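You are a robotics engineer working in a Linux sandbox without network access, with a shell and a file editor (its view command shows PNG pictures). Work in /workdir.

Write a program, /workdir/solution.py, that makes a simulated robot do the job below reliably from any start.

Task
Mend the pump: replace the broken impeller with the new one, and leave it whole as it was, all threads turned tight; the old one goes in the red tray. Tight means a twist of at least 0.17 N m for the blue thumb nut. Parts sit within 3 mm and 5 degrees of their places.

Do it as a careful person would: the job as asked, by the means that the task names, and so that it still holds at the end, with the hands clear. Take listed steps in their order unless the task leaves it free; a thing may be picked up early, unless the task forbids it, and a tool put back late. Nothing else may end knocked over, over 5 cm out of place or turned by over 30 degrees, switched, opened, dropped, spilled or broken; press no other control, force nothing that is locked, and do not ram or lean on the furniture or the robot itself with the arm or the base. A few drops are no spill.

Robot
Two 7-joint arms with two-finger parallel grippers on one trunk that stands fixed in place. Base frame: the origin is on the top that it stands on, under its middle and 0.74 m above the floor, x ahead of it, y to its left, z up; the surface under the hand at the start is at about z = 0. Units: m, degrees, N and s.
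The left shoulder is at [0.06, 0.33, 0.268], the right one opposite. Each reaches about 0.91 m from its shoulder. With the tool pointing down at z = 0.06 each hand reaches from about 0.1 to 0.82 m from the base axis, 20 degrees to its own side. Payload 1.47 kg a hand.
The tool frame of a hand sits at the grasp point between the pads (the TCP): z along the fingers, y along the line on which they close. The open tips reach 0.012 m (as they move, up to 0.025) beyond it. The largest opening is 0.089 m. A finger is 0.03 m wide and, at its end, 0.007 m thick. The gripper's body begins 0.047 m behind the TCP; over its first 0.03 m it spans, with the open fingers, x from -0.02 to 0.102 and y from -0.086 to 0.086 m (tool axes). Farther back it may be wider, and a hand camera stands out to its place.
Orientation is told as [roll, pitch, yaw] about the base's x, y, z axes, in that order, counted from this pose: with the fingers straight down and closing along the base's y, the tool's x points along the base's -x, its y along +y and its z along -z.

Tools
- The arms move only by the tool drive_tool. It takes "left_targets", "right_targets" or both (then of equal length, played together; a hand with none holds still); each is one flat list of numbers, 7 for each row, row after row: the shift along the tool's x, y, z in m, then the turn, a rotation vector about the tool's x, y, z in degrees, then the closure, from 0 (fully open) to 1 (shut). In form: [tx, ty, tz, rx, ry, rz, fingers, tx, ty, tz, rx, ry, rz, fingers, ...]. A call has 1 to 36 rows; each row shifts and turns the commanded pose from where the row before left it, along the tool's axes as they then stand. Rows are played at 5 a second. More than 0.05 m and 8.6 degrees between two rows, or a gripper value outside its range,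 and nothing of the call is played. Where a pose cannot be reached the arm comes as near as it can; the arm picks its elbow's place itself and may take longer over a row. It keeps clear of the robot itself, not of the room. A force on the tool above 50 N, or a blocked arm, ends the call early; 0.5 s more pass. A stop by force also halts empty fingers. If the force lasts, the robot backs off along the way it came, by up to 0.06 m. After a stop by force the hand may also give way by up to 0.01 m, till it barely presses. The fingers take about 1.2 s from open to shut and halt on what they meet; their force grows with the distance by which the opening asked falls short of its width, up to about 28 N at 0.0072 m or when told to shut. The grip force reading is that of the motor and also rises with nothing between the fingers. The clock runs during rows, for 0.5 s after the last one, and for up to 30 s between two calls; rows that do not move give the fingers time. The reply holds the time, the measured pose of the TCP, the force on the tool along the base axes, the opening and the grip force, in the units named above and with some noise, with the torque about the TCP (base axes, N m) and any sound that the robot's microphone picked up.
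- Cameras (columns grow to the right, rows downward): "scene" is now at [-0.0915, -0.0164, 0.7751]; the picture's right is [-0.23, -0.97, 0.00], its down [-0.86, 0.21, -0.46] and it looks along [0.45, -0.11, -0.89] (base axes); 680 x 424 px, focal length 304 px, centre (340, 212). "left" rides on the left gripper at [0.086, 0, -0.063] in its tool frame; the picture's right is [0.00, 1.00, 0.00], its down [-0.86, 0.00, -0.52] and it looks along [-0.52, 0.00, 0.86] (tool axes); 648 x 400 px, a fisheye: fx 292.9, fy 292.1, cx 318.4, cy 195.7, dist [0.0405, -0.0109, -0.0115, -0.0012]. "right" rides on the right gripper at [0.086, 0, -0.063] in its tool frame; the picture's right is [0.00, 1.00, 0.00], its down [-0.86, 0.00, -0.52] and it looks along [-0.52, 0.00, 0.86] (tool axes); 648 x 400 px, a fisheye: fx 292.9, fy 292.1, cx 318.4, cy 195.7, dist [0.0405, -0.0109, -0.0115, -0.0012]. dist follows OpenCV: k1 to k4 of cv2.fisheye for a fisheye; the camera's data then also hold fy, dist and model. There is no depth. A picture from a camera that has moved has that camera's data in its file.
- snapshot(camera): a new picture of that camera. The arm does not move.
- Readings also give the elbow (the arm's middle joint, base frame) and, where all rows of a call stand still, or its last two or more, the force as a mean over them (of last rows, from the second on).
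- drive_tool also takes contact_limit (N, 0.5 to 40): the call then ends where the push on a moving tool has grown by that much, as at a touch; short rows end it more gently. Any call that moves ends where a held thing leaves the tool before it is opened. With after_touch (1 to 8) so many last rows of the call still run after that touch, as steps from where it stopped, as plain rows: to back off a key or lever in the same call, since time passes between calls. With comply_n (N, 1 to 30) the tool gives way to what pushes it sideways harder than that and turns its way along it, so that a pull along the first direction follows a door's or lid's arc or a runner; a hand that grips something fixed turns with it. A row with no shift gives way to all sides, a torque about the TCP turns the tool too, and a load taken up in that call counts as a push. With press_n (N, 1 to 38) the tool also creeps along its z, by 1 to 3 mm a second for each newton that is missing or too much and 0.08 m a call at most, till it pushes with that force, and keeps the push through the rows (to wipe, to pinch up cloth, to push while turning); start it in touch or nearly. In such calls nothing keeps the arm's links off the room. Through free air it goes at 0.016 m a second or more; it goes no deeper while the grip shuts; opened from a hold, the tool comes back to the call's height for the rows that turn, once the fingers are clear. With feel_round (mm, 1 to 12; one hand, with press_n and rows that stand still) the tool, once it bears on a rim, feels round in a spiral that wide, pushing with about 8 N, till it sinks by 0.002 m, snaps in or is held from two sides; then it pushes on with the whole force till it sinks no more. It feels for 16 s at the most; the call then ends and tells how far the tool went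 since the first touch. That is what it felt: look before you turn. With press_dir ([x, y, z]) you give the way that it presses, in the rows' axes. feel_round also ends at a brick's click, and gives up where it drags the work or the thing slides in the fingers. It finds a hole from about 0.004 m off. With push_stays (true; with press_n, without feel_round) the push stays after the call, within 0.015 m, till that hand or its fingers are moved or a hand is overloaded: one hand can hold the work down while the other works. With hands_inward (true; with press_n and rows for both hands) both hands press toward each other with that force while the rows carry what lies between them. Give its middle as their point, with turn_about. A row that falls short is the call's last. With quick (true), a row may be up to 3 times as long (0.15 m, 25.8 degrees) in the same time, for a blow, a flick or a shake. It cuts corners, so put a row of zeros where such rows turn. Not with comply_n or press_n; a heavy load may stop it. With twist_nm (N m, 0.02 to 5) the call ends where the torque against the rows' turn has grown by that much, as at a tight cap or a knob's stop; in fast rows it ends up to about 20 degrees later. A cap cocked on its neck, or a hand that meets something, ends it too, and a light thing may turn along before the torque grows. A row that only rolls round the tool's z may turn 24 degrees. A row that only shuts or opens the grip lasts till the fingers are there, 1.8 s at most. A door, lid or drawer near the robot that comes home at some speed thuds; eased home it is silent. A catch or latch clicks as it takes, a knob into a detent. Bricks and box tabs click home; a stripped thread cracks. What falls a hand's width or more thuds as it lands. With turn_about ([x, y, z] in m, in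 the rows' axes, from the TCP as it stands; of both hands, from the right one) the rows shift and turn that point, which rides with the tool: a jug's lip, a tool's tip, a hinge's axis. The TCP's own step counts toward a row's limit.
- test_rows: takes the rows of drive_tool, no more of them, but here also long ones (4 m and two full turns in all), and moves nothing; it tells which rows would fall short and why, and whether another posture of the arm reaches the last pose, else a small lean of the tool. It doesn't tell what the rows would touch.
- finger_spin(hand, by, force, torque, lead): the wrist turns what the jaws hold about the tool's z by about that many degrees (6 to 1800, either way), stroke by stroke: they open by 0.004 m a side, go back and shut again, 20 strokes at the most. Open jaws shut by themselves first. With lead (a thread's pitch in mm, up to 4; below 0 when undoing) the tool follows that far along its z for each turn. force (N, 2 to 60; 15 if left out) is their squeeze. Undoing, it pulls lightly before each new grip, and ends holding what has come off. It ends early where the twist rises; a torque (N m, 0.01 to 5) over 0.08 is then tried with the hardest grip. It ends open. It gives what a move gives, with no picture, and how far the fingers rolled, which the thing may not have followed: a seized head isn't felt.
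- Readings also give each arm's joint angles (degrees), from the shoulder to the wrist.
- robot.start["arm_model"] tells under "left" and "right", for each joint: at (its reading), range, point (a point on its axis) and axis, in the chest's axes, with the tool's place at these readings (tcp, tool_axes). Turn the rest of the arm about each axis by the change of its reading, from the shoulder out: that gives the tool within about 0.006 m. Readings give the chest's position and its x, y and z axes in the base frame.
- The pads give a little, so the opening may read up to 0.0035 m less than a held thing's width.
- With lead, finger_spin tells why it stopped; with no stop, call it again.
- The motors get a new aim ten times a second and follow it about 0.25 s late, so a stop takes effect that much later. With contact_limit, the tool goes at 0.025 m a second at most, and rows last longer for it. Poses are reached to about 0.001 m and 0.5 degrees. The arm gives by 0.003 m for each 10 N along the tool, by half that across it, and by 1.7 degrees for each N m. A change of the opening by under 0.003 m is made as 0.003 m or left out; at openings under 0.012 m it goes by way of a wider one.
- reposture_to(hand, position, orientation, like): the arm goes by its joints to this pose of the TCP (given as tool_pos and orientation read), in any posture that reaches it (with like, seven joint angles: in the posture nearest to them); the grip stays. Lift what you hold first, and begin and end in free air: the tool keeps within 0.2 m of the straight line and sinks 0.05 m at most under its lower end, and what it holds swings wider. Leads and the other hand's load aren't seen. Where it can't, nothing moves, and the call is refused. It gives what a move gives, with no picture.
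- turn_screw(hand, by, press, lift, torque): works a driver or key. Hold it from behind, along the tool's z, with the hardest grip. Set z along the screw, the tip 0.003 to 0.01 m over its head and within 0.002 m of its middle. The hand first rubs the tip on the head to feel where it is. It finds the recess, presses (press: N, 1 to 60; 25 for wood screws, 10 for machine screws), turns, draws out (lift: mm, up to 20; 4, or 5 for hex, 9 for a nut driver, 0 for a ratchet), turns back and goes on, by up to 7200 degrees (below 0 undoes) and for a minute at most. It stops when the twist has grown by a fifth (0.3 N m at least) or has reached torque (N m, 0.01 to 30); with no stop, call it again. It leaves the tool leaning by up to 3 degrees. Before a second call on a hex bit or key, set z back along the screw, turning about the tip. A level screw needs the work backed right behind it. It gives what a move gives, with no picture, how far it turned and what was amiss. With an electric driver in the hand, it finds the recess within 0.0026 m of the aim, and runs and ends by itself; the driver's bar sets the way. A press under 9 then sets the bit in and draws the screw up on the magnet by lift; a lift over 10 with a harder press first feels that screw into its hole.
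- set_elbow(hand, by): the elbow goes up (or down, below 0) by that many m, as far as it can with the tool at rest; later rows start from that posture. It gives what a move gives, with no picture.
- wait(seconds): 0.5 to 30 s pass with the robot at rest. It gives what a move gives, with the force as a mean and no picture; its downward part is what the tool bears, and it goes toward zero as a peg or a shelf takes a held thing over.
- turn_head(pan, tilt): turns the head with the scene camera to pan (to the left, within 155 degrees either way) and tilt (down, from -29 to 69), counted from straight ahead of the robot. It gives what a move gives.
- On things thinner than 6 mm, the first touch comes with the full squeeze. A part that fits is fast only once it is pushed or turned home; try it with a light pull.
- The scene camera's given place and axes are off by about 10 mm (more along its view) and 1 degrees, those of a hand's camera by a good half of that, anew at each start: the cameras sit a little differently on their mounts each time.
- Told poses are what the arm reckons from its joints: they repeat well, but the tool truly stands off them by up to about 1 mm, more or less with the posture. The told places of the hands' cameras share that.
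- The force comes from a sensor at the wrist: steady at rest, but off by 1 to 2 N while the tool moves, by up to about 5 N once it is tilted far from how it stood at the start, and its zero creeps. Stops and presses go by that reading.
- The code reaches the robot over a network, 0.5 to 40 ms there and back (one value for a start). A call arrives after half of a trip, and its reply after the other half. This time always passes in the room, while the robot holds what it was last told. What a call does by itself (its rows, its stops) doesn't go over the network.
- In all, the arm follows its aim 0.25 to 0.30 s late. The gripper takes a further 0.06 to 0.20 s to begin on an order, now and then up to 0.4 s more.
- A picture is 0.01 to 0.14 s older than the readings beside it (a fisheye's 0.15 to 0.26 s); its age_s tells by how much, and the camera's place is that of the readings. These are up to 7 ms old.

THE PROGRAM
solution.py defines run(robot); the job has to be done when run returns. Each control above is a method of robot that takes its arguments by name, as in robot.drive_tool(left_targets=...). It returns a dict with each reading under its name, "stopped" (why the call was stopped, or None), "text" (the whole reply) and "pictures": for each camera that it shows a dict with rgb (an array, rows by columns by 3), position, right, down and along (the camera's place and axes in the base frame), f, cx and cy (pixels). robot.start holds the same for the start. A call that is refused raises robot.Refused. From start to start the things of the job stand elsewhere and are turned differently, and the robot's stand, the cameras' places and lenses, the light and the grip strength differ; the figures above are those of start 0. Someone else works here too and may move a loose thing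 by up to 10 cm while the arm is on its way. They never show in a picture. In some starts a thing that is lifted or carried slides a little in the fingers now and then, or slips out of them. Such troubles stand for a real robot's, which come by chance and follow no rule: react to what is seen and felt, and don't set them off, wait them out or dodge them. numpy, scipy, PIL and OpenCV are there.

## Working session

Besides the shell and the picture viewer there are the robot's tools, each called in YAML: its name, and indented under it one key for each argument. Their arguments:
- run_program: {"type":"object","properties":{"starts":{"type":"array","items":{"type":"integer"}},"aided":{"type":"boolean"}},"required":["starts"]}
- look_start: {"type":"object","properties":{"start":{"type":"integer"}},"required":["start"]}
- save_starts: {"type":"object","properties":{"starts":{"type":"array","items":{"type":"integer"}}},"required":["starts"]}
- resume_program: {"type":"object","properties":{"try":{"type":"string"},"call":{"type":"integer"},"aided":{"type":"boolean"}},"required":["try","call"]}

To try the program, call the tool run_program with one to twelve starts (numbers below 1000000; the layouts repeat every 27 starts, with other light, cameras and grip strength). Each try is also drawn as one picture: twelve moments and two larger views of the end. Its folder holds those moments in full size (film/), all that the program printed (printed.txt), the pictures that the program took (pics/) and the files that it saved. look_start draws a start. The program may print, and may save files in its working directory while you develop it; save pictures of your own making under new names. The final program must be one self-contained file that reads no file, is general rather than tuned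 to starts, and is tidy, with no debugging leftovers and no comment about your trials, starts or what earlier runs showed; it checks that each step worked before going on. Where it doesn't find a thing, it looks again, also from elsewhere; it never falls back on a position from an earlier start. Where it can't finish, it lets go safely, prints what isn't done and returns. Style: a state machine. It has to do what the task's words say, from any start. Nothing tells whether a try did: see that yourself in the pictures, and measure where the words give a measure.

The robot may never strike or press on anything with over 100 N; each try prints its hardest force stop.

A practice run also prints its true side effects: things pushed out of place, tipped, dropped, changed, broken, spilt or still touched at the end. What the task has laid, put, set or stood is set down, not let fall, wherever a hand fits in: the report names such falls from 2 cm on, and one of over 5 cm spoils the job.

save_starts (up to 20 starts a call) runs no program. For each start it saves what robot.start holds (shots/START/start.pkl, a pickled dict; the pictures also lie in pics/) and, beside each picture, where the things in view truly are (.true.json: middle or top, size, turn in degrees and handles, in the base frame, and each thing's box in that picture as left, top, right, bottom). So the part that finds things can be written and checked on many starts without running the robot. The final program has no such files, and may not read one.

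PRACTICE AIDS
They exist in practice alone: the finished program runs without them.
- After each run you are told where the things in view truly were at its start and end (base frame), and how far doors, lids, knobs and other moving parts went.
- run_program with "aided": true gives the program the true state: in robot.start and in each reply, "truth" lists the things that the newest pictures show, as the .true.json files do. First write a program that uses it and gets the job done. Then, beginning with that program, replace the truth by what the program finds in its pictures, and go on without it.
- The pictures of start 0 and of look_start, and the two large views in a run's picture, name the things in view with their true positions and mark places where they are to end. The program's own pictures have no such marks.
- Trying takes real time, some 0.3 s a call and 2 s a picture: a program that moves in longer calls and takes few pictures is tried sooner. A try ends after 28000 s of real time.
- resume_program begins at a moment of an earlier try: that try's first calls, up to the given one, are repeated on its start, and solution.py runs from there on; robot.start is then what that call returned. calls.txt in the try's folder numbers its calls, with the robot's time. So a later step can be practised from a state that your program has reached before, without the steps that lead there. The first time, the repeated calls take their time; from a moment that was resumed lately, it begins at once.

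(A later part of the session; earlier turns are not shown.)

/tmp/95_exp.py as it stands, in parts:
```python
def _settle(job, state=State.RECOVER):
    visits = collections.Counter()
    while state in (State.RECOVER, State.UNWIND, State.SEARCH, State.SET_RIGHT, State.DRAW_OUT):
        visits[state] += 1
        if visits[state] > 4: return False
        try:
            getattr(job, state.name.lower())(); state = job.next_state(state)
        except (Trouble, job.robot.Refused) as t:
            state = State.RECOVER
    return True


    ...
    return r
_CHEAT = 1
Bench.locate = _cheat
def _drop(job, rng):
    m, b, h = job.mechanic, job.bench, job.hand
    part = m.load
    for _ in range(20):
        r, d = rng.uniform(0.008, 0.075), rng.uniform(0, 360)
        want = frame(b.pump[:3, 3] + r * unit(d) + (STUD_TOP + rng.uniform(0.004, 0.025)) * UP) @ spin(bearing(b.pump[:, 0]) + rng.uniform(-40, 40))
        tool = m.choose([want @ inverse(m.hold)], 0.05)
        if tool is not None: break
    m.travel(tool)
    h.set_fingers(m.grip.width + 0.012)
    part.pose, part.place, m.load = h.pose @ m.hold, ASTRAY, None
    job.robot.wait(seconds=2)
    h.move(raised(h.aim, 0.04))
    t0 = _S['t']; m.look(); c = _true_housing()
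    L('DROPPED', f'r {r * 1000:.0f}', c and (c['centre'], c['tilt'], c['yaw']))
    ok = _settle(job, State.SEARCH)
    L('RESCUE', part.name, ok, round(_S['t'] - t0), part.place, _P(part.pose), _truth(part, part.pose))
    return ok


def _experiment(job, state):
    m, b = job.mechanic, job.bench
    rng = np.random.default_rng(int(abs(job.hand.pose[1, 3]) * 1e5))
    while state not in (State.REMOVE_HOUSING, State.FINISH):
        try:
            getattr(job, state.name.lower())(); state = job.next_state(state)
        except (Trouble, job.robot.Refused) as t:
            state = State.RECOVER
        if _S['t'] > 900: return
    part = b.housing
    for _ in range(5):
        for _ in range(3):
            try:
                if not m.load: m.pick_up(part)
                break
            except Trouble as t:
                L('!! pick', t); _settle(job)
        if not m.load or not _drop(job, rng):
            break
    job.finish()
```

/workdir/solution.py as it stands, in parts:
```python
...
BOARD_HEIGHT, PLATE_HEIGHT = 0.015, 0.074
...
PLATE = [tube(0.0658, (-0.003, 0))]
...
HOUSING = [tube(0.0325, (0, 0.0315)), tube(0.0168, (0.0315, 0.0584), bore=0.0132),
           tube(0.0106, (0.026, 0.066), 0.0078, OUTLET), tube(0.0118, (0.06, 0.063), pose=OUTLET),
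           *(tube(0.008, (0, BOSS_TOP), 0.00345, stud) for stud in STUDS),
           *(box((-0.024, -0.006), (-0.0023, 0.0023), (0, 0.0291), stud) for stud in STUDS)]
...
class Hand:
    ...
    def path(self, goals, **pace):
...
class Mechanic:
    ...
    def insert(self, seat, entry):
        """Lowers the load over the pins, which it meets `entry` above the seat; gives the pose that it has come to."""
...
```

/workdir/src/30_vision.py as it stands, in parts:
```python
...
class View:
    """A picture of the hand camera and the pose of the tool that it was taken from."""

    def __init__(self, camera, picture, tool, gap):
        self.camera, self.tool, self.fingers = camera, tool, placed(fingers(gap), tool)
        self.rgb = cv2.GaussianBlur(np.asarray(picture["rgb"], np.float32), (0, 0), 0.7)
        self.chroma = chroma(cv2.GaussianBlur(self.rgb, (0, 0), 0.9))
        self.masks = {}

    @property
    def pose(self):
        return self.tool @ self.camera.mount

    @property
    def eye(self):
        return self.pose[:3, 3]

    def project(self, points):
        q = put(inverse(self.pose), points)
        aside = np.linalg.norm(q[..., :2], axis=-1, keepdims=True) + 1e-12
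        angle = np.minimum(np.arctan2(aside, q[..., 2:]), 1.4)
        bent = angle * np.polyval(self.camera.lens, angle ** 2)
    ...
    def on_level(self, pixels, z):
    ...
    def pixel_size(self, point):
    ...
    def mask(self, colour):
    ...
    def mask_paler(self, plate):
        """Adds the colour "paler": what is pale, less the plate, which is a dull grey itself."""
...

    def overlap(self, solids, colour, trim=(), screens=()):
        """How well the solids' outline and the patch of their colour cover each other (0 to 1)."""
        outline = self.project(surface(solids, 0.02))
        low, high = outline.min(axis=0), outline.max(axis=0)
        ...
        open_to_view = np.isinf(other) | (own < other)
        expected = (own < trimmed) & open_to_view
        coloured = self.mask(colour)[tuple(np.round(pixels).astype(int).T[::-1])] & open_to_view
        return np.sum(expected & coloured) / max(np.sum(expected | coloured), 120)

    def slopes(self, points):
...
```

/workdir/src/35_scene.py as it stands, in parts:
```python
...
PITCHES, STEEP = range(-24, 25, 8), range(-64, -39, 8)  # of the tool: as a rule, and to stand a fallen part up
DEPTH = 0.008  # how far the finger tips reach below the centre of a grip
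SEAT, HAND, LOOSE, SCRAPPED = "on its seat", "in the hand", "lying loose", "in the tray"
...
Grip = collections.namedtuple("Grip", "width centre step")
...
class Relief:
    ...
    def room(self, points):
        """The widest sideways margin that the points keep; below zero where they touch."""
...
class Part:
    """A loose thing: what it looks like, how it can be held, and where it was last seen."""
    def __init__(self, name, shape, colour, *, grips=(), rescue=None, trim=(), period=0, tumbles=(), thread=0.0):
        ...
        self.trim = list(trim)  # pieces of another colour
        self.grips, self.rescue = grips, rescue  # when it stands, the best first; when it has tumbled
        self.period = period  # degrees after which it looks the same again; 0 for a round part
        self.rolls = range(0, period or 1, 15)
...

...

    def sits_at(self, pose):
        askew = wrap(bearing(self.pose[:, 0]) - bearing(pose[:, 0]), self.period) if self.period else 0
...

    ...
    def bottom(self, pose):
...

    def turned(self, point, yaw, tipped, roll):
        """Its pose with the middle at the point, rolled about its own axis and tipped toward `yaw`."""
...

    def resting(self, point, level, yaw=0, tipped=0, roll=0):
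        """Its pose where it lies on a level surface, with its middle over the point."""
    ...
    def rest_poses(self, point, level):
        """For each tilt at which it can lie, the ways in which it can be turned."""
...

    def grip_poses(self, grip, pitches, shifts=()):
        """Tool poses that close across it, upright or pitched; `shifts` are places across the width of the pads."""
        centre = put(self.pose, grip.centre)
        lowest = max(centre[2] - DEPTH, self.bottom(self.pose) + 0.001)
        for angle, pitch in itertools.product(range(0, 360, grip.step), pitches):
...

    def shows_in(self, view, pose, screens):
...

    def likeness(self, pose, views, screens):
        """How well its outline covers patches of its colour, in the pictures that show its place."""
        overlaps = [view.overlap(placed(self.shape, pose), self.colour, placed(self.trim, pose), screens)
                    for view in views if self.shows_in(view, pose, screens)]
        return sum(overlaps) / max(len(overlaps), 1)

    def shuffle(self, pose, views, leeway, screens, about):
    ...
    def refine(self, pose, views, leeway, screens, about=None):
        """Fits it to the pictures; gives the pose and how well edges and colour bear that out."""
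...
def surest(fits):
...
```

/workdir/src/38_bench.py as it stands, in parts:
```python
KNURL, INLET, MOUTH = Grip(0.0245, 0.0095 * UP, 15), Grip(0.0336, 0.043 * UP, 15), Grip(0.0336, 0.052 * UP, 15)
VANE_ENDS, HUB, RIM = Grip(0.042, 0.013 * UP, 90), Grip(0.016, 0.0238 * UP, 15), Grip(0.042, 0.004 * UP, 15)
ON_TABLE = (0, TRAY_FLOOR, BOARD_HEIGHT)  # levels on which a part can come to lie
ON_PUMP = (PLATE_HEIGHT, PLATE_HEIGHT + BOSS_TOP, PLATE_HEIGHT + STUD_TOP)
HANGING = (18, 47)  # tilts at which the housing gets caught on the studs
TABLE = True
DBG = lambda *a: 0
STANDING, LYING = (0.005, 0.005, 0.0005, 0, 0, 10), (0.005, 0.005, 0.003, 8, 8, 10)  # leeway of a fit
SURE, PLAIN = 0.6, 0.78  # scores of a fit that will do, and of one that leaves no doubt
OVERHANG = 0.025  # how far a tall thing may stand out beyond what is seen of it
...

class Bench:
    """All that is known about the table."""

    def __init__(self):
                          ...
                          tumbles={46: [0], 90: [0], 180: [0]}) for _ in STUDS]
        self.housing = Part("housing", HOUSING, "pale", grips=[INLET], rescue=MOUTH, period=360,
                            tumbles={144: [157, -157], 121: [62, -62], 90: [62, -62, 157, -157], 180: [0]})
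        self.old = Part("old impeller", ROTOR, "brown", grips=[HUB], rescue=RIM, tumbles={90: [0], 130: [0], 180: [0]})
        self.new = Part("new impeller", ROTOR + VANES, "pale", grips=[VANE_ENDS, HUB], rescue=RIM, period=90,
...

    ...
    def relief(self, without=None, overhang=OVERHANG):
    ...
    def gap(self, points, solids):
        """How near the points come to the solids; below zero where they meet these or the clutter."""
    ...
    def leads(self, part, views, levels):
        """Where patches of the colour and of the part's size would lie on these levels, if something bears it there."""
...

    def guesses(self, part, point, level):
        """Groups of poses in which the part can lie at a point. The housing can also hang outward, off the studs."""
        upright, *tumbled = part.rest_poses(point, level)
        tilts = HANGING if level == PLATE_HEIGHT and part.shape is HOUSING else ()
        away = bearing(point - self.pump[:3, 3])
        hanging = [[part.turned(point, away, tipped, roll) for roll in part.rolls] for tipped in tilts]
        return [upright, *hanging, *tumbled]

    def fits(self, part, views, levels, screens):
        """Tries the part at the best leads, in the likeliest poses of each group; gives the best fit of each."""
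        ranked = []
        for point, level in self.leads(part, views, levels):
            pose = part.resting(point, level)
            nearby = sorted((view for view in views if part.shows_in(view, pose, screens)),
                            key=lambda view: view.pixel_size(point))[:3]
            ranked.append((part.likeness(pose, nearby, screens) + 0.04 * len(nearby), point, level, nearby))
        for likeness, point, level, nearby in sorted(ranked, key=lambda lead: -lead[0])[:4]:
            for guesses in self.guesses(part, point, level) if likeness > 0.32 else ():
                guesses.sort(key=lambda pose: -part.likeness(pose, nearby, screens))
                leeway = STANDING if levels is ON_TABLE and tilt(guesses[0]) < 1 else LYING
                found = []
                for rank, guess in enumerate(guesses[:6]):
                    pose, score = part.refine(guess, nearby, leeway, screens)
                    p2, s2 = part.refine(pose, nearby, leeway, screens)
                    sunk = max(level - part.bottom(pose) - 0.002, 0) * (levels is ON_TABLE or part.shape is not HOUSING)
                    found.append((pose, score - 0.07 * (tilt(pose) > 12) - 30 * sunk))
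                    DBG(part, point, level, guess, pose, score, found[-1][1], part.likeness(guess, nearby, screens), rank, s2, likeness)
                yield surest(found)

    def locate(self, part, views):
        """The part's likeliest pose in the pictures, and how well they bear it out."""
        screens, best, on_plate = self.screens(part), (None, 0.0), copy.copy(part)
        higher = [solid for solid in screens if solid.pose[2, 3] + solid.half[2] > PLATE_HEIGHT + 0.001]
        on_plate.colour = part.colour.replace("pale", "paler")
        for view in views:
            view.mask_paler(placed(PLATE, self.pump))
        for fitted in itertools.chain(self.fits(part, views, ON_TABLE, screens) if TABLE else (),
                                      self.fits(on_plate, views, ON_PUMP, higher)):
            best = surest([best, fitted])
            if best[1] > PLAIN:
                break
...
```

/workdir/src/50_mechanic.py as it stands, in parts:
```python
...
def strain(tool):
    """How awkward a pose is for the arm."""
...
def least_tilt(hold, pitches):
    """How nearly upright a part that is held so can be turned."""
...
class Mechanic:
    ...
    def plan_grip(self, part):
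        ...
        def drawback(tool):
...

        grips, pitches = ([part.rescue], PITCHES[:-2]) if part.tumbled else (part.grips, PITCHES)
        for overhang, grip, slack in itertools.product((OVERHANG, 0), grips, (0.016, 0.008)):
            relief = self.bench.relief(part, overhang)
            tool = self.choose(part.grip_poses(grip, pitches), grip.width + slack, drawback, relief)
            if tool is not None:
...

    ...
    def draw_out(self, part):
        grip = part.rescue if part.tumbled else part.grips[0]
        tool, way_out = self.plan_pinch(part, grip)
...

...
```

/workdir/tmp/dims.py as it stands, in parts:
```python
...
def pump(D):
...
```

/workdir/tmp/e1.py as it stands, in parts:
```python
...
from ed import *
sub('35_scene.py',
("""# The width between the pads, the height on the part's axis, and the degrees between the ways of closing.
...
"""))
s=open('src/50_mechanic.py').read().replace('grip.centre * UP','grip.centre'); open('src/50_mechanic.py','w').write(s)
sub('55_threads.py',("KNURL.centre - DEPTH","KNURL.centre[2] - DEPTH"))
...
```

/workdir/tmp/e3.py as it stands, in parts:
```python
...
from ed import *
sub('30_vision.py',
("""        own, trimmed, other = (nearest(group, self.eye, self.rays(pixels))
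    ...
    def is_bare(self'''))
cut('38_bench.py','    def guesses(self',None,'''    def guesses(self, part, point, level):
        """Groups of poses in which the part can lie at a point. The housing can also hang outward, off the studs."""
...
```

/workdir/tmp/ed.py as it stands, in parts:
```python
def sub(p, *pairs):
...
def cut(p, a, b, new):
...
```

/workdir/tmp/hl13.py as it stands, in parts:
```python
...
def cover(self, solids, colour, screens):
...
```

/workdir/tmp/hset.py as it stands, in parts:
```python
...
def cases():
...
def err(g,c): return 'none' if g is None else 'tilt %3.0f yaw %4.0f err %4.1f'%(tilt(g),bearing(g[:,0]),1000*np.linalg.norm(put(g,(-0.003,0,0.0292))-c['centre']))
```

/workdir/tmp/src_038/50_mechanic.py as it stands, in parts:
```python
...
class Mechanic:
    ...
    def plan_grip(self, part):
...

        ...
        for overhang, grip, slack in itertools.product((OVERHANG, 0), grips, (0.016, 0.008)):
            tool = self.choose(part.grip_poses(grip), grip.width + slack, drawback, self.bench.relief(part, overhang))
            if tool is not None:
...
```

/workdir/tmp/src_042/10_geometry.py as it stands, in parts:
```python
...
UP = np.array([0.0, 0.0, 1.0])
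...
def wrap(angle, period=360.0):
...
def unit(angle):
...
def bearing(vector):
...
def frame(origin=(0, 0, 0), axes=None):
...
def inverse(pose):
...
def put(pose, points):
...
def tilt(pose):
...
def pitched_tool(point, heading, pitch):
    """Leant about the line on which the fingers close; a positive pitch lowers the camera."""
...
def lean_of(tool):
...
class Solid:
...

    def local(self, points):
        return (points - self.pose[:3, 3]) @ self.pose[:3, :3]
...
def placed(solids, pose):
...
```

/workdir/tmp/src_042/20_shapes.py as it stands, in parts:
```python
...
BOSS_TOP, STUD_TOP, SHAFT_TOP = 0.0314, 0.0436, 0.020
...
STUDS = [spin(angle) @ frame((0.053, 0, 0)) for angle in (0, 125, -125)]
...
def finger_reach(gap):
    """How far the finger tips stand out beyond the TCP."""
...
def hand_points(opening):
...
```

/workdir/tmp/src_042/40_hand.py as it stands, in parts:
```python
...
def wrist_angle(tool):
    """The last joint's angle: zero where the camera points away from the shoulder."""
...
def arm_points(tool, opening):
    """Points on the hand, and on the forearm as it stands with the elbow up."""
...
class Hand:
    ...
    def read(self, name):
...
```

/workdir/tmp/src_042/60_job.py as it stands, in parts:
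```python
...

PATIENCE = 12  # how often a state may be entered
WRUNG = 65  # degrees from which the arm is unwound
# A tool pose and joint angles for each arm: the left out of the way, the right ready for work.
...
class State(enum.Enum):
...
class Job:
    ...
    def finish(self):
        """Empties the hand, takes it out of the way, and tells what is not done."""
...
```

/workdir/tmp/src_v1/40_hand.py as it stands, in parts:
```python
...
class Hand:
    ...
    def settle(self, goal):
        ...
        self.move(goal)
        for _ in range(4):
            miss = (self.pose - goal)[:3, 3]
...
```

```bash
cd /workdir && cat > tmp/e4.py <<'E'
import sys; sys.path.insert(0,'tmp')
from ed import *
sub('30_vision.py',
('''    def overlap(self, solids, colour, trim=(), screens=()):
        """How well the solids' outline and the patch of their colour cover each other (0 to 1)."""
''','''    def cover(self, solids, colour, trim, screens):
        """A grid of pixels round the solids, which of them lie within their outline, and which have the colour."""
'''),
('''        expected = (own < trimmed) & open_to_view
        coloured = self.mask(colour)[tuple(np.round(pixels).astype(int).T[::-1])] & open_to_view
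        return np.sum(expected & coloured) / max(np.sum(expected | coloured), 120)
''','''        coloured = self.mask(colour)[tuple(np.round(pixels).astype(int).T[::-1])]
        return pixels, (own < trimmed) & open_to_view, coloured & open_to_view
'''))
sub('35_scene.py',
('''    def likeness(self, pose, views, screens):
        """How well its outline covers patches of its colour, in the pictures that show its place."""
        overlaps = [view.overlap(placed(self.shape, pose), self.colour, placed(self.trim, pose), screens)
                    for view in views if self.shows_in(view, pose, screens)]
        return sum(overlaps) / max(len(overlaps), 1)
''','''    def covers(self, pose, views, screens):
        """Its outline and its colour in each of the pictures that show its place."""
        return [(view, *view.cover(placed(self.shape, pose), self.colour, placed(self.trim, pose), screens))
                for view in views if self.shows_in(view, pose, screens)]

    def likeness(self, pose, views, screens):
        """How well its outline and the patches of its colour cover each other (0 to 1)."""
        overlaps = [np.sum(outline & coloured) / max(np.sum(outline | coloured), 120)
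                    for _, _, outline, coloured in self.covers(pose, views, screens)]
        return sum(overlaps) / max(len(overlaps), 1)

    def centred(self, pose, views, screens):
        """The pose, shifted toward the middle of its colour if that fits better; and its likeness."""
        level, shifts = put(pose, self.middle)[2], []
        for view, pixels, outline, coloured in self.covers(pose, views, screens):
            if outline.any() and coloured.any():
                off_middle = np.linalg.norm(pixels - pixels[outline].mean(axis=0), axis=1)
                near = coloured & (off_middle < 1.1 * off_middle[outline].max())
                middles = [pixels[chosen].mean(axis=0) for chosen in (outline, near if near.any() else outline)]
                shifts.append(np.diff(view.on_level(middles, level), axis=0)[0])
        poses = [pose, frame(np.mean(shifts, axis=0)) @ pose] if shifts else [pose]
        return surest([(pose, self.likeness(pose, views, screens)) for pose in poses])
'''))
cut('38_bench.py','    def guesses(self',None,'''    def guesses(self, part, point, level):
        """Groups of poses in which the part can lie at a point. The housing can also hang outward, off the studs."""
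        upright, *tumbled = part.rest_poses(point, level)
        if part.shape is not HOUSING:
            return [upright, *tumbled]
        away, tilts = bearing(point - self.pump[:3, 3]), HANGING if level == PLATE_HEIGHT else ()
        hanging = [part.turned(point, away, tipped, roll) for tipped in tilts for roll in part.rolls]
        return [upright + hanging, sum(tumbled, [])]

    def fits(self, part, views, levels):
        """Tries the part at the best leads, in the likeliest poses of each group; gives the best fit of each."""
        model, screens, ranked = part, self.screens(part), []
        if levels is ON_PUMP:  # there it has to be told from the plate, and only what stands higher can hide it
            model, screens = copy.copy(part), [solid for solid in screens if solid.top > PLATE_HEIGHT + 0.001]
            model.colour = part.colour.replace("pale", "paler")
            for view in views:
                view.mask_paler(placed(PLATE, self.pump))
        for point, level in self.leads(model, views, levels):
            pose = part.resting(point, level)
            nearby = sorted((view for view in views if part.shows_in(view, pose, screens)),
                            key=lambda view: view.pixel_size(point))[:3]
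            ranked.append((model.likeness(pose, nearby, screens) + 0.04 * len(nearby), point, level, nearby))
        for likeness, point, level, nearby in sorted(ranked, key=lambda lead: -lead[0])[:4]:
            for group in self.guesses(part, point, level) if likeness > 0.32 else ():
                guesses = sorted((model.centred(pose, nearby, screens) for pose in group), key=lambda guess: -guess[1])
                found = []
                for guess, lik in guesses[:5]:
                    leeway = STANDING if levels is ON_TABLE and tilt(guess) < 1 else LYING
                    pose, score = model.refine(guess, nearby, leeway, screens)
                    s0 = score
                    for _ in range(2 * (leeway is LYING)):
                        if 0.42 < score < PLAIN:
                            pose, score = part.refine(pose, nearby, leeway, self.screens(part))
                    score *= min(model.likeness(pose, nearby, screens) / 0.4, 1)
                    sunk = max(level - part.bottom(pose) - 0.002, 0) * (levels is ON_TABLE or part.shape is not HOUSING)
                    found.append((pose, score - 0.07 * (tilt(pose) > 12) - 30 * sunk))
                    DBG(model, point, level, guess, pose, score, found[-1][1], lik, len(found), s0, likeness)
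                yield surest(found)

    def locate(self, part, views):
        """The part's likeliest pose in the pictures, and how well they bear it out."""
        best = None, 0.0
        for fitted in itertools.chain(self.fits(part, views, ON_TABLE) if TABLE else (), self.fits(part, views, ON_PUMP)):
            best = surest([best, fitted])
            if best[1] > PLAIN:
                break
        return best
''')
sub('10_geometry.py',('''    def local(self, points):''','''    @property
    def top(self):
        return self.pose[2, 3] + np.abs(self.pose[2, :3]) @ self.half

    def local(self, points):'''))
E
python3 tmp/e4.py && ./build.sh && cat > tmp/hl8.py <<'E'
import sys; sys.path.insert(0,'/workdir/tmp')
from hset import *
import solution
for i,(name,b,part,views,c) in enumerate(list(cases())):
    if i%2!=int(sys.argv[1]): continue
    rec=[]; solution.TABLE=i>=8
    solution.DBG=lambda *a: rec.append(a)
    t=time.time(); g,s=b.locate(part,views)
    print(name,c['tilt'],int(c['yaw']),'%.2f'%s,err(g,c),'%.0fs'%(time.time()-t),len(rec),flush=True)
    for a in sorted(rec,key=lambda a:-a[6])[:2]: print('     ',np.round(1000*(a[1]-c['centre'])),'g%.0f'%tilt(a[3]),err(a[4],c),'%.2f %.2f lik %.2f rank %d first %.2f lead %.2f'%a[5:11],flush=True)
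E
export OMP_NUM_THREADS=1 OPENBLAS_NUM_THREADS=1 && (timeout 560 python3 tmp/hl8.py 0 > tmp/a0.txt & timeout 560 python3 tmp/hl8.py 1 > tmp/a1.txt; wait) ; cat tmp/a0.txt tmp/a1.txt
```

```text
1866 solution.py
194_20 48 -36 0.81 tilt  48 yaw  -36 err  0.9 19s 5
      [-9.  7.  1.] g47 tilt  48 yaw  -36 err  0.9 0.88 0.81 lik 0.64 rank 1 first 0.63 lead 0.50
      [-9.  7.  1.] g47 tilt  48 yaw  -36 err  0.9 0.88 0.81 lik 0.61 rank 3 first 0.58 lead 0.50
170_18 23 -55 0.80 tilt  23 yaw  -55 err  0.9 17s 5
      [ -6.   9. -10.] g0 tilt  23 yaw  -55 err  0.9 0.87 0.80 lik 0.59 rank 4 first 0.63 lead 0.55
      [ -6.   9. -10.] g18 tilt  22 yaw  -53 err  3.4 0.68 0.61 lik 0.60 rank 2 first 0.49 lead 0.55
173_18 12 -51 0.85 tilt  11 yaw  -51 err  0.9 11s 5
      [-17.  23.  -9.] g0 tilt  11 yaw  -51 err  0.9 0.85 0.85 lik 0.43 rank 4 first 0.48 lead 0.40
      [-17.  23.  -9.] g0 tilt   7 yaw  -45 err 12.9 0.42 0.42 lik 0.46 rank 3 first 0.42 lead 0.40
175_37 47 -102 0.82 tilt  48 yaw -102 err  0.8 17s 5
      [-11.   6.   4.] g47 tilt  48 yaw -102 err  0.8 0.89 0.82 lik 0.58 rank 2 first 0.55 lead 0.55
      [-11.   6.   4.] g47 tilt  51 yaw -101 err 10.1 0.56 0.49 lik 0.65 rank 1 first 0.50 lead 0.55
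167_18 144 -26 0.76 tilt 144 yaw  -26 err  0.5 79s 50
      [-9.  1. -2.] g144 tilt 144 yaw  -26 err  0.5 0.83 0.76 lik 0.82 rank 1 first 0.83 lead 0.52
      [-21.  -8.  -2.] g144 tilt 144 yaw  -26 err  0.5 0.83 0.76 lik 0.70 rank 1 first 0.83 lead 0.51
171_29 144 69 0.78 tilt 144 yaw   68 err  2.6 10s 10
      [-11.   1.  -2.] g144 tilt 144 yaw   68 err  2.6 0.87 0.78 lik 0.77 rank 1 first 0.87 lead 0.56
      [-11.   1.  -2.] g144 tilt 144 yaw   69 err  2.7 0.87 0.78 lik 0.75 rank 2 first 0.87 lead 0.56
173_29 121 -47 0.74 tilt 122 yaw  -47 err  3.2 65s 40
      [11. 10. -1.] g121 tilt 122 yaw  -47 err  3.2 0.83 0.74 lik 0.94 rank 1 first 0.83 lead 0.59
      [-377. -540.   -1.] g0 tilt   0 yaw  -44 err 705.3 0.52 0.52 lik 0.62 rank 2 first 0.52 lead 0.37
175_18 0 -176 0.51 tilt   0 yaw  -66 err  5.4 62s 50
      [ -9. -15.   0.] g0 tilt   0 yaw  -66 err  5.4 0.51 0.51 lik 0.43 rank 4 first 0.51 lead 0.37
      [ 202. -568.    0.] g121 tilt 116 yaw  128 err 584.7 0.56 0.46 lik 0.46 rank 5 first 0.55 lead 0.46
186_39 6 -120 0.89 tilt   6 yaw -120 err  0.8 12s 5
      [ 9. -2.  0.] g18 tilt   6 yaw -120 err  0.8 0.89 0.89 lik 0.56 rank 2 first 0.77 lead 0.45
      [ 9. -2.  0.] g0 tilt   5 yaw -120 err  0.8 0.84 0.84 lik 0.58 rank 1 first 0.55 lead 0.45
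171_18 47 8 0.84 tilt  47 yaw    8 err  0.5 18s 5
      [14.  9.  4.] g18 tilt  47 yaw    8 err  0.5 0.91 0.84 lik 0.66 rank 5 first 0.60 lead 0.62
      [14.  9.  4.] g47 tilt  47 yaw    8 err  0.6 0.88 0.81 lik 0.77 rank 1 first 0.64 lead 0.62
175_26 48 -75 0.66 tilt  47 yaw  -74 err  1.4 83s 40
      [-13.   2.   4.] g47 tilt  47 yaw  -74 err  1.4 0.73 0.66 lik 0.63 rank 2 first 0.56 lead 0.52
      [-13.   2.   4.] g47 tilt  54 yaw  -74 err  1.6 0.62 0.55 lik 0.63 rank 1 first 0.58 lead 0.52
175_48 15 -57 0.82 tilt  15 yaw  -57 err  1.4 22s 5
      [-6. 12. -1.] g0 tilt  15 yaw  -57 err  1.4 0.89 0.82 lik 0.61 rank 5 first 0.60 lead 0.52
      [-6. 12. -1.] g18 tilt  15 yaw  -57 err  1.4 0.89 0.82 lik 0.72 rank 1 first 0.59 lead 0.52
170_29 144 12 0.76 tilt 145 yaw   12 err  1.7 79s 60
      [-10.  -3.  -2.] g144 tilt 145 yaw   12 err  1.7 0.84 0.76 lik 0.68 rank 4 first 0.71 lead 0.71
      [12. 11. -2.] g144 tilt 145 yaw   13 err  3.3 0.70 0.57 lik 0.65 rank 3 first 0.55 lead 0.51
172_18 144 -89 0.69 tilt 144 yaw  -89 err  1.1 41s 30
      [-1.  9. -2.] g144 tilt 144 yaw  -89 err  1.1 0.76 0.69 lik 0.63 rank 1 first 0.76 lead 0.46
      [-246.  383.   -2.] g0 tilt   0 yaw -131 err 507.2 0.56 0.56 lik 0.61 rank 4 first 0.56 lead 0.35
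175_59 144 -38 0.81 tilt 144 yaw  -38 err  0.3 11s 10
      [-8. 21. -2.] g144 tilt 144 yaw  -38 err  0.3 0.88 0.81 lik 0.77 rank 2 first 0.66 lead 0.46
      [-8. 21. -2.] g144 tilt 138 yaw  -31 err  1.4 0.75 0.56 lik 0.82 rank 1 first 0.66 lead 0.46
```

```bash
cd /workdir && cat > tmp/e5.py <<'E'
import sys; sys.path.insert(0,'tmp')
from ed import *
sub('35_scene.py',
("""        self.grips, self.rescue = grips, rescue  # when it stands, the best first; when it has tumbled
""","""        self.upright_grips, self.rescue = grips, rescue  # when it stands, the best first; when it has tumbled
"""),
('''    def sits_at(self, pose):''','''    @property
    def grips(self):
        return [self.rescue] if self.tumbled else self.upright_grips

    def sits_at(self, pose):'''),
('''    def turned(self''','''    def sunk(self, pose, level):
        """How far it would reach into what it lies on."""
        return max(level - self.bottom(pose) - 0.002, 0)

    def turned(self'''),
('''    def grip_poses(self, grip, pitches, shifts=()):
        """Tool poses that close across it, upright or pitched; `shifts` are places across the width of the pads."""
        centre = put(self.pose, grip.centre)
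''','''    def grip_poses(self, grip, pitches=(), shifts=()):
        """Tool poses that close across it, upright or pitched; `shifts` are places across the width of the pads."""
        centre, pitches = put(self.pose, grip.centre), pitches or (PITCHES[:-2] if self.tumbled else PITCHES)
'''))
cut('38_bench.py','    def guesses(self',None,'''    def fits(self, part, views, levels):
        """Tries the part at the best leads, in the likeliest poses of each group; gives the best fit of each."""
        model, screens, ranked = part, self.screens(part), []
        if levels is ON_PUMP:  # there it has to be told from the plate, and only what stands higher can hide it
            model, screens = copy.copy(part), [solid for solid in screens if solid.top > PLATE_HEIGHT + 0.001]
            model.colour = part.colour.replace("pale", "paler")
            for view in views:
                view.mask_paler(placed(PLATE, self.pump))

        def tried(guess, level, nearby):
            leeway = STANDING if levels is ON_TABLE and tilt(guess) < 1 else LYING
            pose, score = model.refine(guess, nearby, leeway, screens)
            for _ in range(2):
                if leeway is LYING and 0.42 < score < PLAIN:
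                    pose, score = part.refine(pose, nearby, leeway, self.screens(part))
            score *= min(model.likeness(pose, nearby, screens) / 0.4, 1)
            return pose, score - 0.07 * (tilt(pose) > 12) - 30 * part.sunk(pose, level)

        for point, level in self.leads(model, views, levels):
            pose = part.resting(point, level)
            nearby = sorted((view for view in views if part.shows_in(view, pose, screens)),
                            key=lambda view: view.pixel_size(point))[:3]
            ranked.append((model.likeness(pose, nearby, screens) + 0.04 * len(nearby), point, level, nearby))
        for likeness, point, level, nearby in sorted(ranked, key=lambda lead: -lead[0])[:4]:
            for group in part.rest_poses(point, level) if likeness > 0.32 else ():
                guesses = sorted((model.centred(pose, nearby, screens) for pose in group), key=lambda guess: -guess[1])
                yield surest(tried(guess, level, nearby) for guess, _ in guesses[:6])

    def locate(self, part, views):
        """The part's likeliest pose in the pictures, and how well they bear it out."""
        best = None, 0.0
        for fitted in itertools.chain(self.fits(part, views, ON_TABLE), self.fits(part, views, ON_PUMP)):
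            best = surest([best, fitted])
            if best[1] > PLAIN:
                break
        return best
''')
sub('38_bench.py',
("HANGING = (18, 47)  # tilts at which the housing gets caught on the studs\nTABLE = True\nDBG = lambda *a: 0\n",""),
("""ON_TABLE = (0""","""BOSSES = [Grip(0.016, put(stud, BOSS_TOP / 2 * UP), 180) for stud in STUDS]
ON_TABLE = (0"""),
("""        self.housing = Part("housing", HOUSING, "pale", grips=[INLET], rescue=MOUTH, period=360,
                            tumbles={144: [157, -157], 121: [62, -62], 90: [62, -62, 157, -157], 180: [0]})
""","""        self.housing = Housing()
"""),
('''class Bench:
''','''class Housing(Part):
    """Unlike the small parts it can hang outward off the studs, and upside down it is taken by its highest boss."""

    def __init__(self):
        super().__init__("housing", HOUSING, "pale", grips=[INLET], rescue=MOUTH, period=360,
                         tumbles={90: [62, -62, 157, -157], 121: [62, -62], 144: [157, -157], 180: [0]})

    @property
    def grips(self):
        if tilt(self.pose) < 105:
            return super().grips
        return [max(BOSSES, key=lambda boss: put(self.pose, boss.centre)[2])]

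    def sunk(self, pose, level):
        return super().sunk(pose, level) if level < PLATE_HEIGHT else 0

    def rest_poses(self, point, level):
        upright, *tumbled = super().rest_poses(point, level)
        away, tilts = bearing(point - self.seat[:3, 3]), (18, 47) if level == PLATE_HEIGHT else ()
        hanging = [self.turned(point, away, tipped, roll) for tipped in tilts for roll in self.rolls]
        return [upright + hanging, sum(tumbled, [])]

    def grip_poses(self, grip, pitches=(), shifts=()):
        if tilt(self.pose) < 105:
            return super().grip_poses(grip, pitches, shifts)
        centre, outside = put(self.pose, grip.centre), self.pose[:3, :3] @ unit(bearing(grip.centre))
        heading = bearing(self.pose[:3, 2] + 0.05 * outside)
        tools = [pitched_tool(centre, heading + turn, pitch) @ frame((0, 0, DEPTH - finger_reach(grip.width)))
                 for turn in range(0, 360, grip.step) for pitch in pitches or range(-56, 57, 8)]
        return [tool for tool in tools if tool[:3, 2] @ outside < -0.4]


class Bench:
'''))
sub('50_mechanic.py',
("""        grips, pitches = ([part.rescue], PITCHES[:-2]) if part.tumbled else (part.grips, PITCHES)
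        for overhang, grip, slack in itertools.product((OVERHANG, 0), grips, (0.016, 0.008)):
""","""        for overhang, grip, slack in itertools.product((OVERHANG, 0), part.grips, (0.016, 0.008)):
"""),
("part.grip_poses(grip, pitches), grip.width + slack","part.grip_poses(grip), grip.width + slack"),
("grip = part.rescue if part.tumbled else part.grips[0]","grip = part.grips[0]"))
E
python3 tmp/e5.py && ./build.sh && grep -n "HUB" src/*.py && cat > tmp/hl14.py <<'E'
import sys; sys.path.insert(0,'/workdir/tmp')
from hset import *
for name,b,part,views,c in list(cases())[8:14]:
    g,s=b.locate(part,views) if 0 else (None,0)
    best=max((part.resting(np.array(c['centre']),0,yaw,c['tilt'],roll) for yaw in range(0,360,2) for roll in part.tumbles[c['tilt']]),key=lambda g:-abs(wrap(bearing(g[:,0])-c['yaw']))*0.01+(part.likeness(g,views,[]) if abs(wrap(bearing(g[:,0])-c['yaw']))<3 else 0))
    part.pose,part.place=best,LOOSE
    grip=part.grips[0]; rel=b.relief(part)
    print(name,c['centre'],c['tilt'],np.round(grip.centre,3),np.round(put(best,grip.centre),3))
    for tool in part.grip_poses(grip):
        hold=inverse(tool)@best
        own=min(s.gap(put(tool,hand_points(0.032))) for s in placed(part.shape,best))
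        if strain(tool)<99: print('    lean %.0f wrist %.0f strain %.1f room %.3f least %.0f own gap %.1f'%(np.linalg.norm(lean_of(tool)),wrist_angle(tool),strain(tool),rel.room(arm_points(tool,0.032)),least_tilt(hold,[*STEEP,*PITCHES]),1000*own))
E
python3 tmp/hl14.py
```

```text
1891 solution.py
src/38_bench.py:4:VANE_ENDS, HUB, RIM = Grip(0.042, 0.013 * UP, 90), Grip(0.016, 0.0238 * UP, 15), Grip(0.042, 0.004 * UP, 15)
src/38_bench.py:55:        self.old = Part("old impeller", ROTOR, "brown", grips=[HUB], rescue=RIM, tumbles={90: [0], 130: [0], 180: [0]})
src/38_bench.py:56:        self.new = Part("new impeller", ROTOR + VANES, "pale", grips=[VANE_ENDS, HUB], rescue=RIM, period=90,
src/60_job.py:139:        if self.mechanic.grip is HUB:  # too short a hold to go far with: it is only to get it out of a tight spot
167_18 [0.225, 0.096, 0.031] 144 [0.05 0.   0.02] [0.26 0.07 0.07]
    lean 8 wrist 63 strain 2.1 room -1.000 least 88 own gap 0.1
    lean 0 wrist 63 strain 0.1 room -1.000 least 80 own gap 0.3
    lean 8 wrist 63 strain 2.1 room -1.000 least 72 own gap 0.8
    lean 16 wrist 62 strain 4.1 room -1.000 least 64 own gap 1.6
    lean 24 wrist 62 strain 6.1 room -1.000 least 56 own gap 2.8
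    lean 32 wrist 62 strain 8.1 room -1.000 least 48 own gap 4.1
    lean 32 wrist -118 strain 8.9 room -1.000 least 88 own gap 4.1
    lean 24 wrist -118 strain 6.9 room -1.000 least 96 own gap 2.8
    lean 16 wrist -118 strain 4.9 room -1.000 least 104 own gap 1.6
    lean 8 wrist -117 strain 2.9 room -1.000 least 112 own gap 0.8
    lean 0 wrist -117 strain 0.9 room 0.020 least 120 own gap 0.3
    lean 8 wrist -117 strain 2.9 room 0.020 least 128 own gap 0.1
170_29 [0.012, -0.161, 0.031] 144 [0.05 0.   0.02] [ 0.06 -0.15  0.07]
    lean 8 wrist 106 strain 3.9 room 0.015 least 88 own gap 0.1
    lean 0 wrist 106 strain 3.4 room 0.010 least 80 own gap 0.3
    lean 8 wrist 105 strain 6.3 room 0.010 least 72 own gap 0.8
    lean 16 wrist 104 strain 8.4 room 0.010 least 64 own gap 1.6
    lean 24 wrist 104 strain 9.9 room 0.010 least 56 own gap 2.8
    lean 32 wrist 103 strain 10.7 room 0.010 least 48 own gap 4.1
    lean 40 wrist 102 strain 11.0 room 0.010 least 40 own gap 5.8
    lean 48 wrist 102 strain 12.5 room 0.010 least 32 own gap 7.7
    lean 56 wrist 101 strain 14.5 room 0.010 least 24 own gap 7.7
    lean 56 wrist -79 strain 14.2 room 0.010 least 64 own gap 7.7
    lean 48 wrist -78 strain 12.2 room 0.010 least 72 own gap 7.7
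    lean 40 wrist -78 strain 10.7 room 0.010 least 80 own gap 5.8
    lean 32 wrist -77 strain 10.4 room 0.010 least 88 own gap 4.1
    lean 24 wrist -76 strain 9.5 room 0.010 least 96 own gap 2.8
    lean 16 wrist -76 strain 8.0 room 0.010 least 104 own gap 1.6
    lean 8 wrist -75 strain 5.8 room 0.010 least 112 own gap 0.8
    lean 0 wrist -74 strain 2.9 room 0.010 least 120 own gap 0.3
    lean 8 wrist -74 strain 3.5 room 0.015 least 128 own gap 0.1
171_29 [0.017, 0.151, 0.031] 144 [0.05 0.   0.02] [0.03 0.19 0.07]
    lean 8 wrist 50 strain 2.0 room 0.030 least 88 own gap 0.1
    lean 0 wrist 50 strain 0.0 room 0.030 least 80 own gap 0.3
    lean 8 wrist 49 strain 2.0 room 0.030 least 72 own gap 0.8
    lean 16 wrist 49 strain 4.0 room 0.030 least 64 own gap 1.6
    lean 24 wrist 49 strain 6.0 room 0.030 least 56 own gap 2.8
    lean 32 wrist 49 strain 8.0 room 0.015 least 48 own gap 4.1
    lean 32 wrist -131 strain 9.4 room 0.015 least 88 own gap 4.1
    lean 24 wrist -131 strain 7.4 room 0.030 least 96 own gap 2.8
    lean 16 wrist -131 strain 5.4 room 0.030 least 104 own gap 1.6
    lean 8 wrist -131 strain 3.4 room 0.030 least 112 own gap 0.8
    lean 0 wrist -130 strain 1.4 room 0.030 least 120 own gap 0.3
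    lean 8 wrist -130 strain 3.4 room 0.030 least 128 own gap 0.1
172_18 [0.359, -0.116, 0.031] 144 [0.05 0.   0.02] [ 0.36 -0.16  0.07]
    lean 8 wrist 92 strain 2.3 room -1.000 least 88 own gap 0.1
    lean 0 wrist 91 strain 0.3 room -1.000 least 80 own gap 0.3
    lean 8 wrist 91 strain 2.3 room -1.000 least 72 own gap 0.8
    lean 16 wrist 91 strain 4.3 room -1.000 least 64 own gap 1.6
    lean 24 wrist 90 strain 6.3 room -1.000 least 56 own gap 2.8
    lean 32 wrist 90 strain 8.3 room -1.000 least 48 own gap 4.1
    lean 40 wrist 90 strain 10.3 room -1.000 least 40 own gap 5.8
    lean 48 wrist 89 strain 12.3 room -1.000 least 32 own gap 7.7
    lean 56 wrist 89 strain 14.3 room -1.000 least 24 own gap 7.7
    lean 56 wrist -91 strain 14.3 room -1.000 least 64 own gap 7.7
    lean 48 wrist -91 strain 12.3 room -1.000 least 72 own gap 7.7
    lean 40 wrist -90 strain 10.3 room -1.000 least 80 own gap 5.8
    lean 32 wrist -90 strain 8.3 room -1.000 least 88 own gap 4.1
    lean 24 wrist -90 strain 6.3 room -1.000 least 96 own gap 2.8
    lean 16 wrist -89 strain 4.3 room -1.000 least 104 own gap 1.6
    lean 8 wrist -89 strain 2.3 room -1.000 least 112 own gap 0.8
    lean 0 wrist -89 strain 0.3 room -1.000 least 120 own gap 0.3
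    lean 8 wrist -88 strain 2.3 room -1.000 least 128 own gap 0.1
173_29 [0.461, 0.295, 0.03] 121 [-0.03  0.04  0.02] [0.45 0.29 0.08]
    lean 8 wrist -150 strain 6.5 room 0.030 least 49 own gap 7.9
    lean 16 wrist -150 strain 6.4 room 0.030 least 41 own gap 8.0
    lean 24 wrist -150 strain 8.4 room 0.030 least 33 own gap 7.9
    lean 32 wrist -149 strain 10.4 room 0.030 least 25 own gap 7.9
    lean 32 wrist 31 strain 8.0 room 0.030 least 65 own gap 7.9
    lean 24 wrist 30 strain 6.0 room 0.030 least 73 own gap 7.9
    lean 16 wrist 30 strain 4.0 room 0.030 least 81 own gap 8.0
    lean 8 wrist 30 strain 4.0 room 0.030 least 89 own gap 7.9
175_59 [0.02, 0.079, 0.031] 144 [0.05 0.   0.02] [0.06 0.05 0.07]
    lean 32 wrist -26 strain 8.0 room -1.000 least 88 own gap 4.1
    lean 24 wrist -26 strain 6.0 room -1.000 least 96 own gap 2.8
    lean 16 wrist -26 strain 4.0 room -1.000 least 104 own gap 1.6
    lean 8 wrist -26 strain 2.0 room -1.000 least 112 own gap 0.8
    lean 0 wrist -25 strain 0.0 room -1.000 least 120 own gap 0.3
    lean 8 wrist -25 strain 2.0 room -1.000 least 128 own gap 0.1
```

```bash
cd /workdir && cat > tmp/e6.py <<'E'
import sys; sys.path.insert(0,'tmp')
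from ed import *
sub('38_bench.py',
("""        centre, outside = put(self.pose, grip.centre), self.pose[:3, :3] @ unit(bearing(grip.centre))
        heading = bearing(self.pose[:3, 2] + 0.05 * outside)
""","""        outside = self.pose[:3, :3] @ unit(bearing(grip.centre))
        centre, heading = put(self.pose, grip.centre) + 0.003 * outside, bearing(self.pose[:3, 2] + 0.05 * outside)
"""))
sub('60_job.py',
("""        visits = collections.Counter()
        while state is not State.FINISH and visits[state] < PATIENCE:
""","""        visits, troubles = collections.Counter(), collections.Counter()
        while state is not State.FINISH and visits[state] < PATIENCE and max(troubles.values(), default=0) < 6:
"""),
("""                state = State.RECOVER
        self.finish()""","""                troubles[str(trouble)] += 1
                state = State.RECOVER
        self.finish()"""),
("max(troubles.values(), default=0) < 6","max(troubles.values(), default=0) < SETBACKS"),
("PATIENCE = 12  # how often a state may be entered\n","PATIENCE, SETBACKS = 12, 6  # how often a state may be entered, and how often the same thing may go wrong\n"))
s=open('tmp/95_exp_hang.py').read()
s=s.replace("_CHEAT = 1","_CHEAT = 0").replace("rng.uniform(0.008, 0.075), rng.uniform(0, 360)","rng.uniform(0.045, 0.08), rng.uniform(-120, 40)").replace("if visits[state] > 4: return False","if visits[state] > 4 or fails > 2: return False").replace("    visits = collections.Counter()\n","    visits = collections.Counter(); fails = 0\n").replace("""        except (Trouble, job.robot.Refused) as t:
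            state = State.RECOVER
    return True""","""        except (Trouble, job.robot.Refused) as t:
            state = State.RECOVER; fails += 1 + ('not to be found' in str(t))
    return True""").replace("for _ in range(5):","for _ in range(4):")
open('src/95_exp.py','w').write(s)
E
python3 tmp/e6.py && ./build.sh && awk 'length>120 {print FILENAME": "FNR}' src/[1-8]*.py
```

```text
1970 solution.py
```

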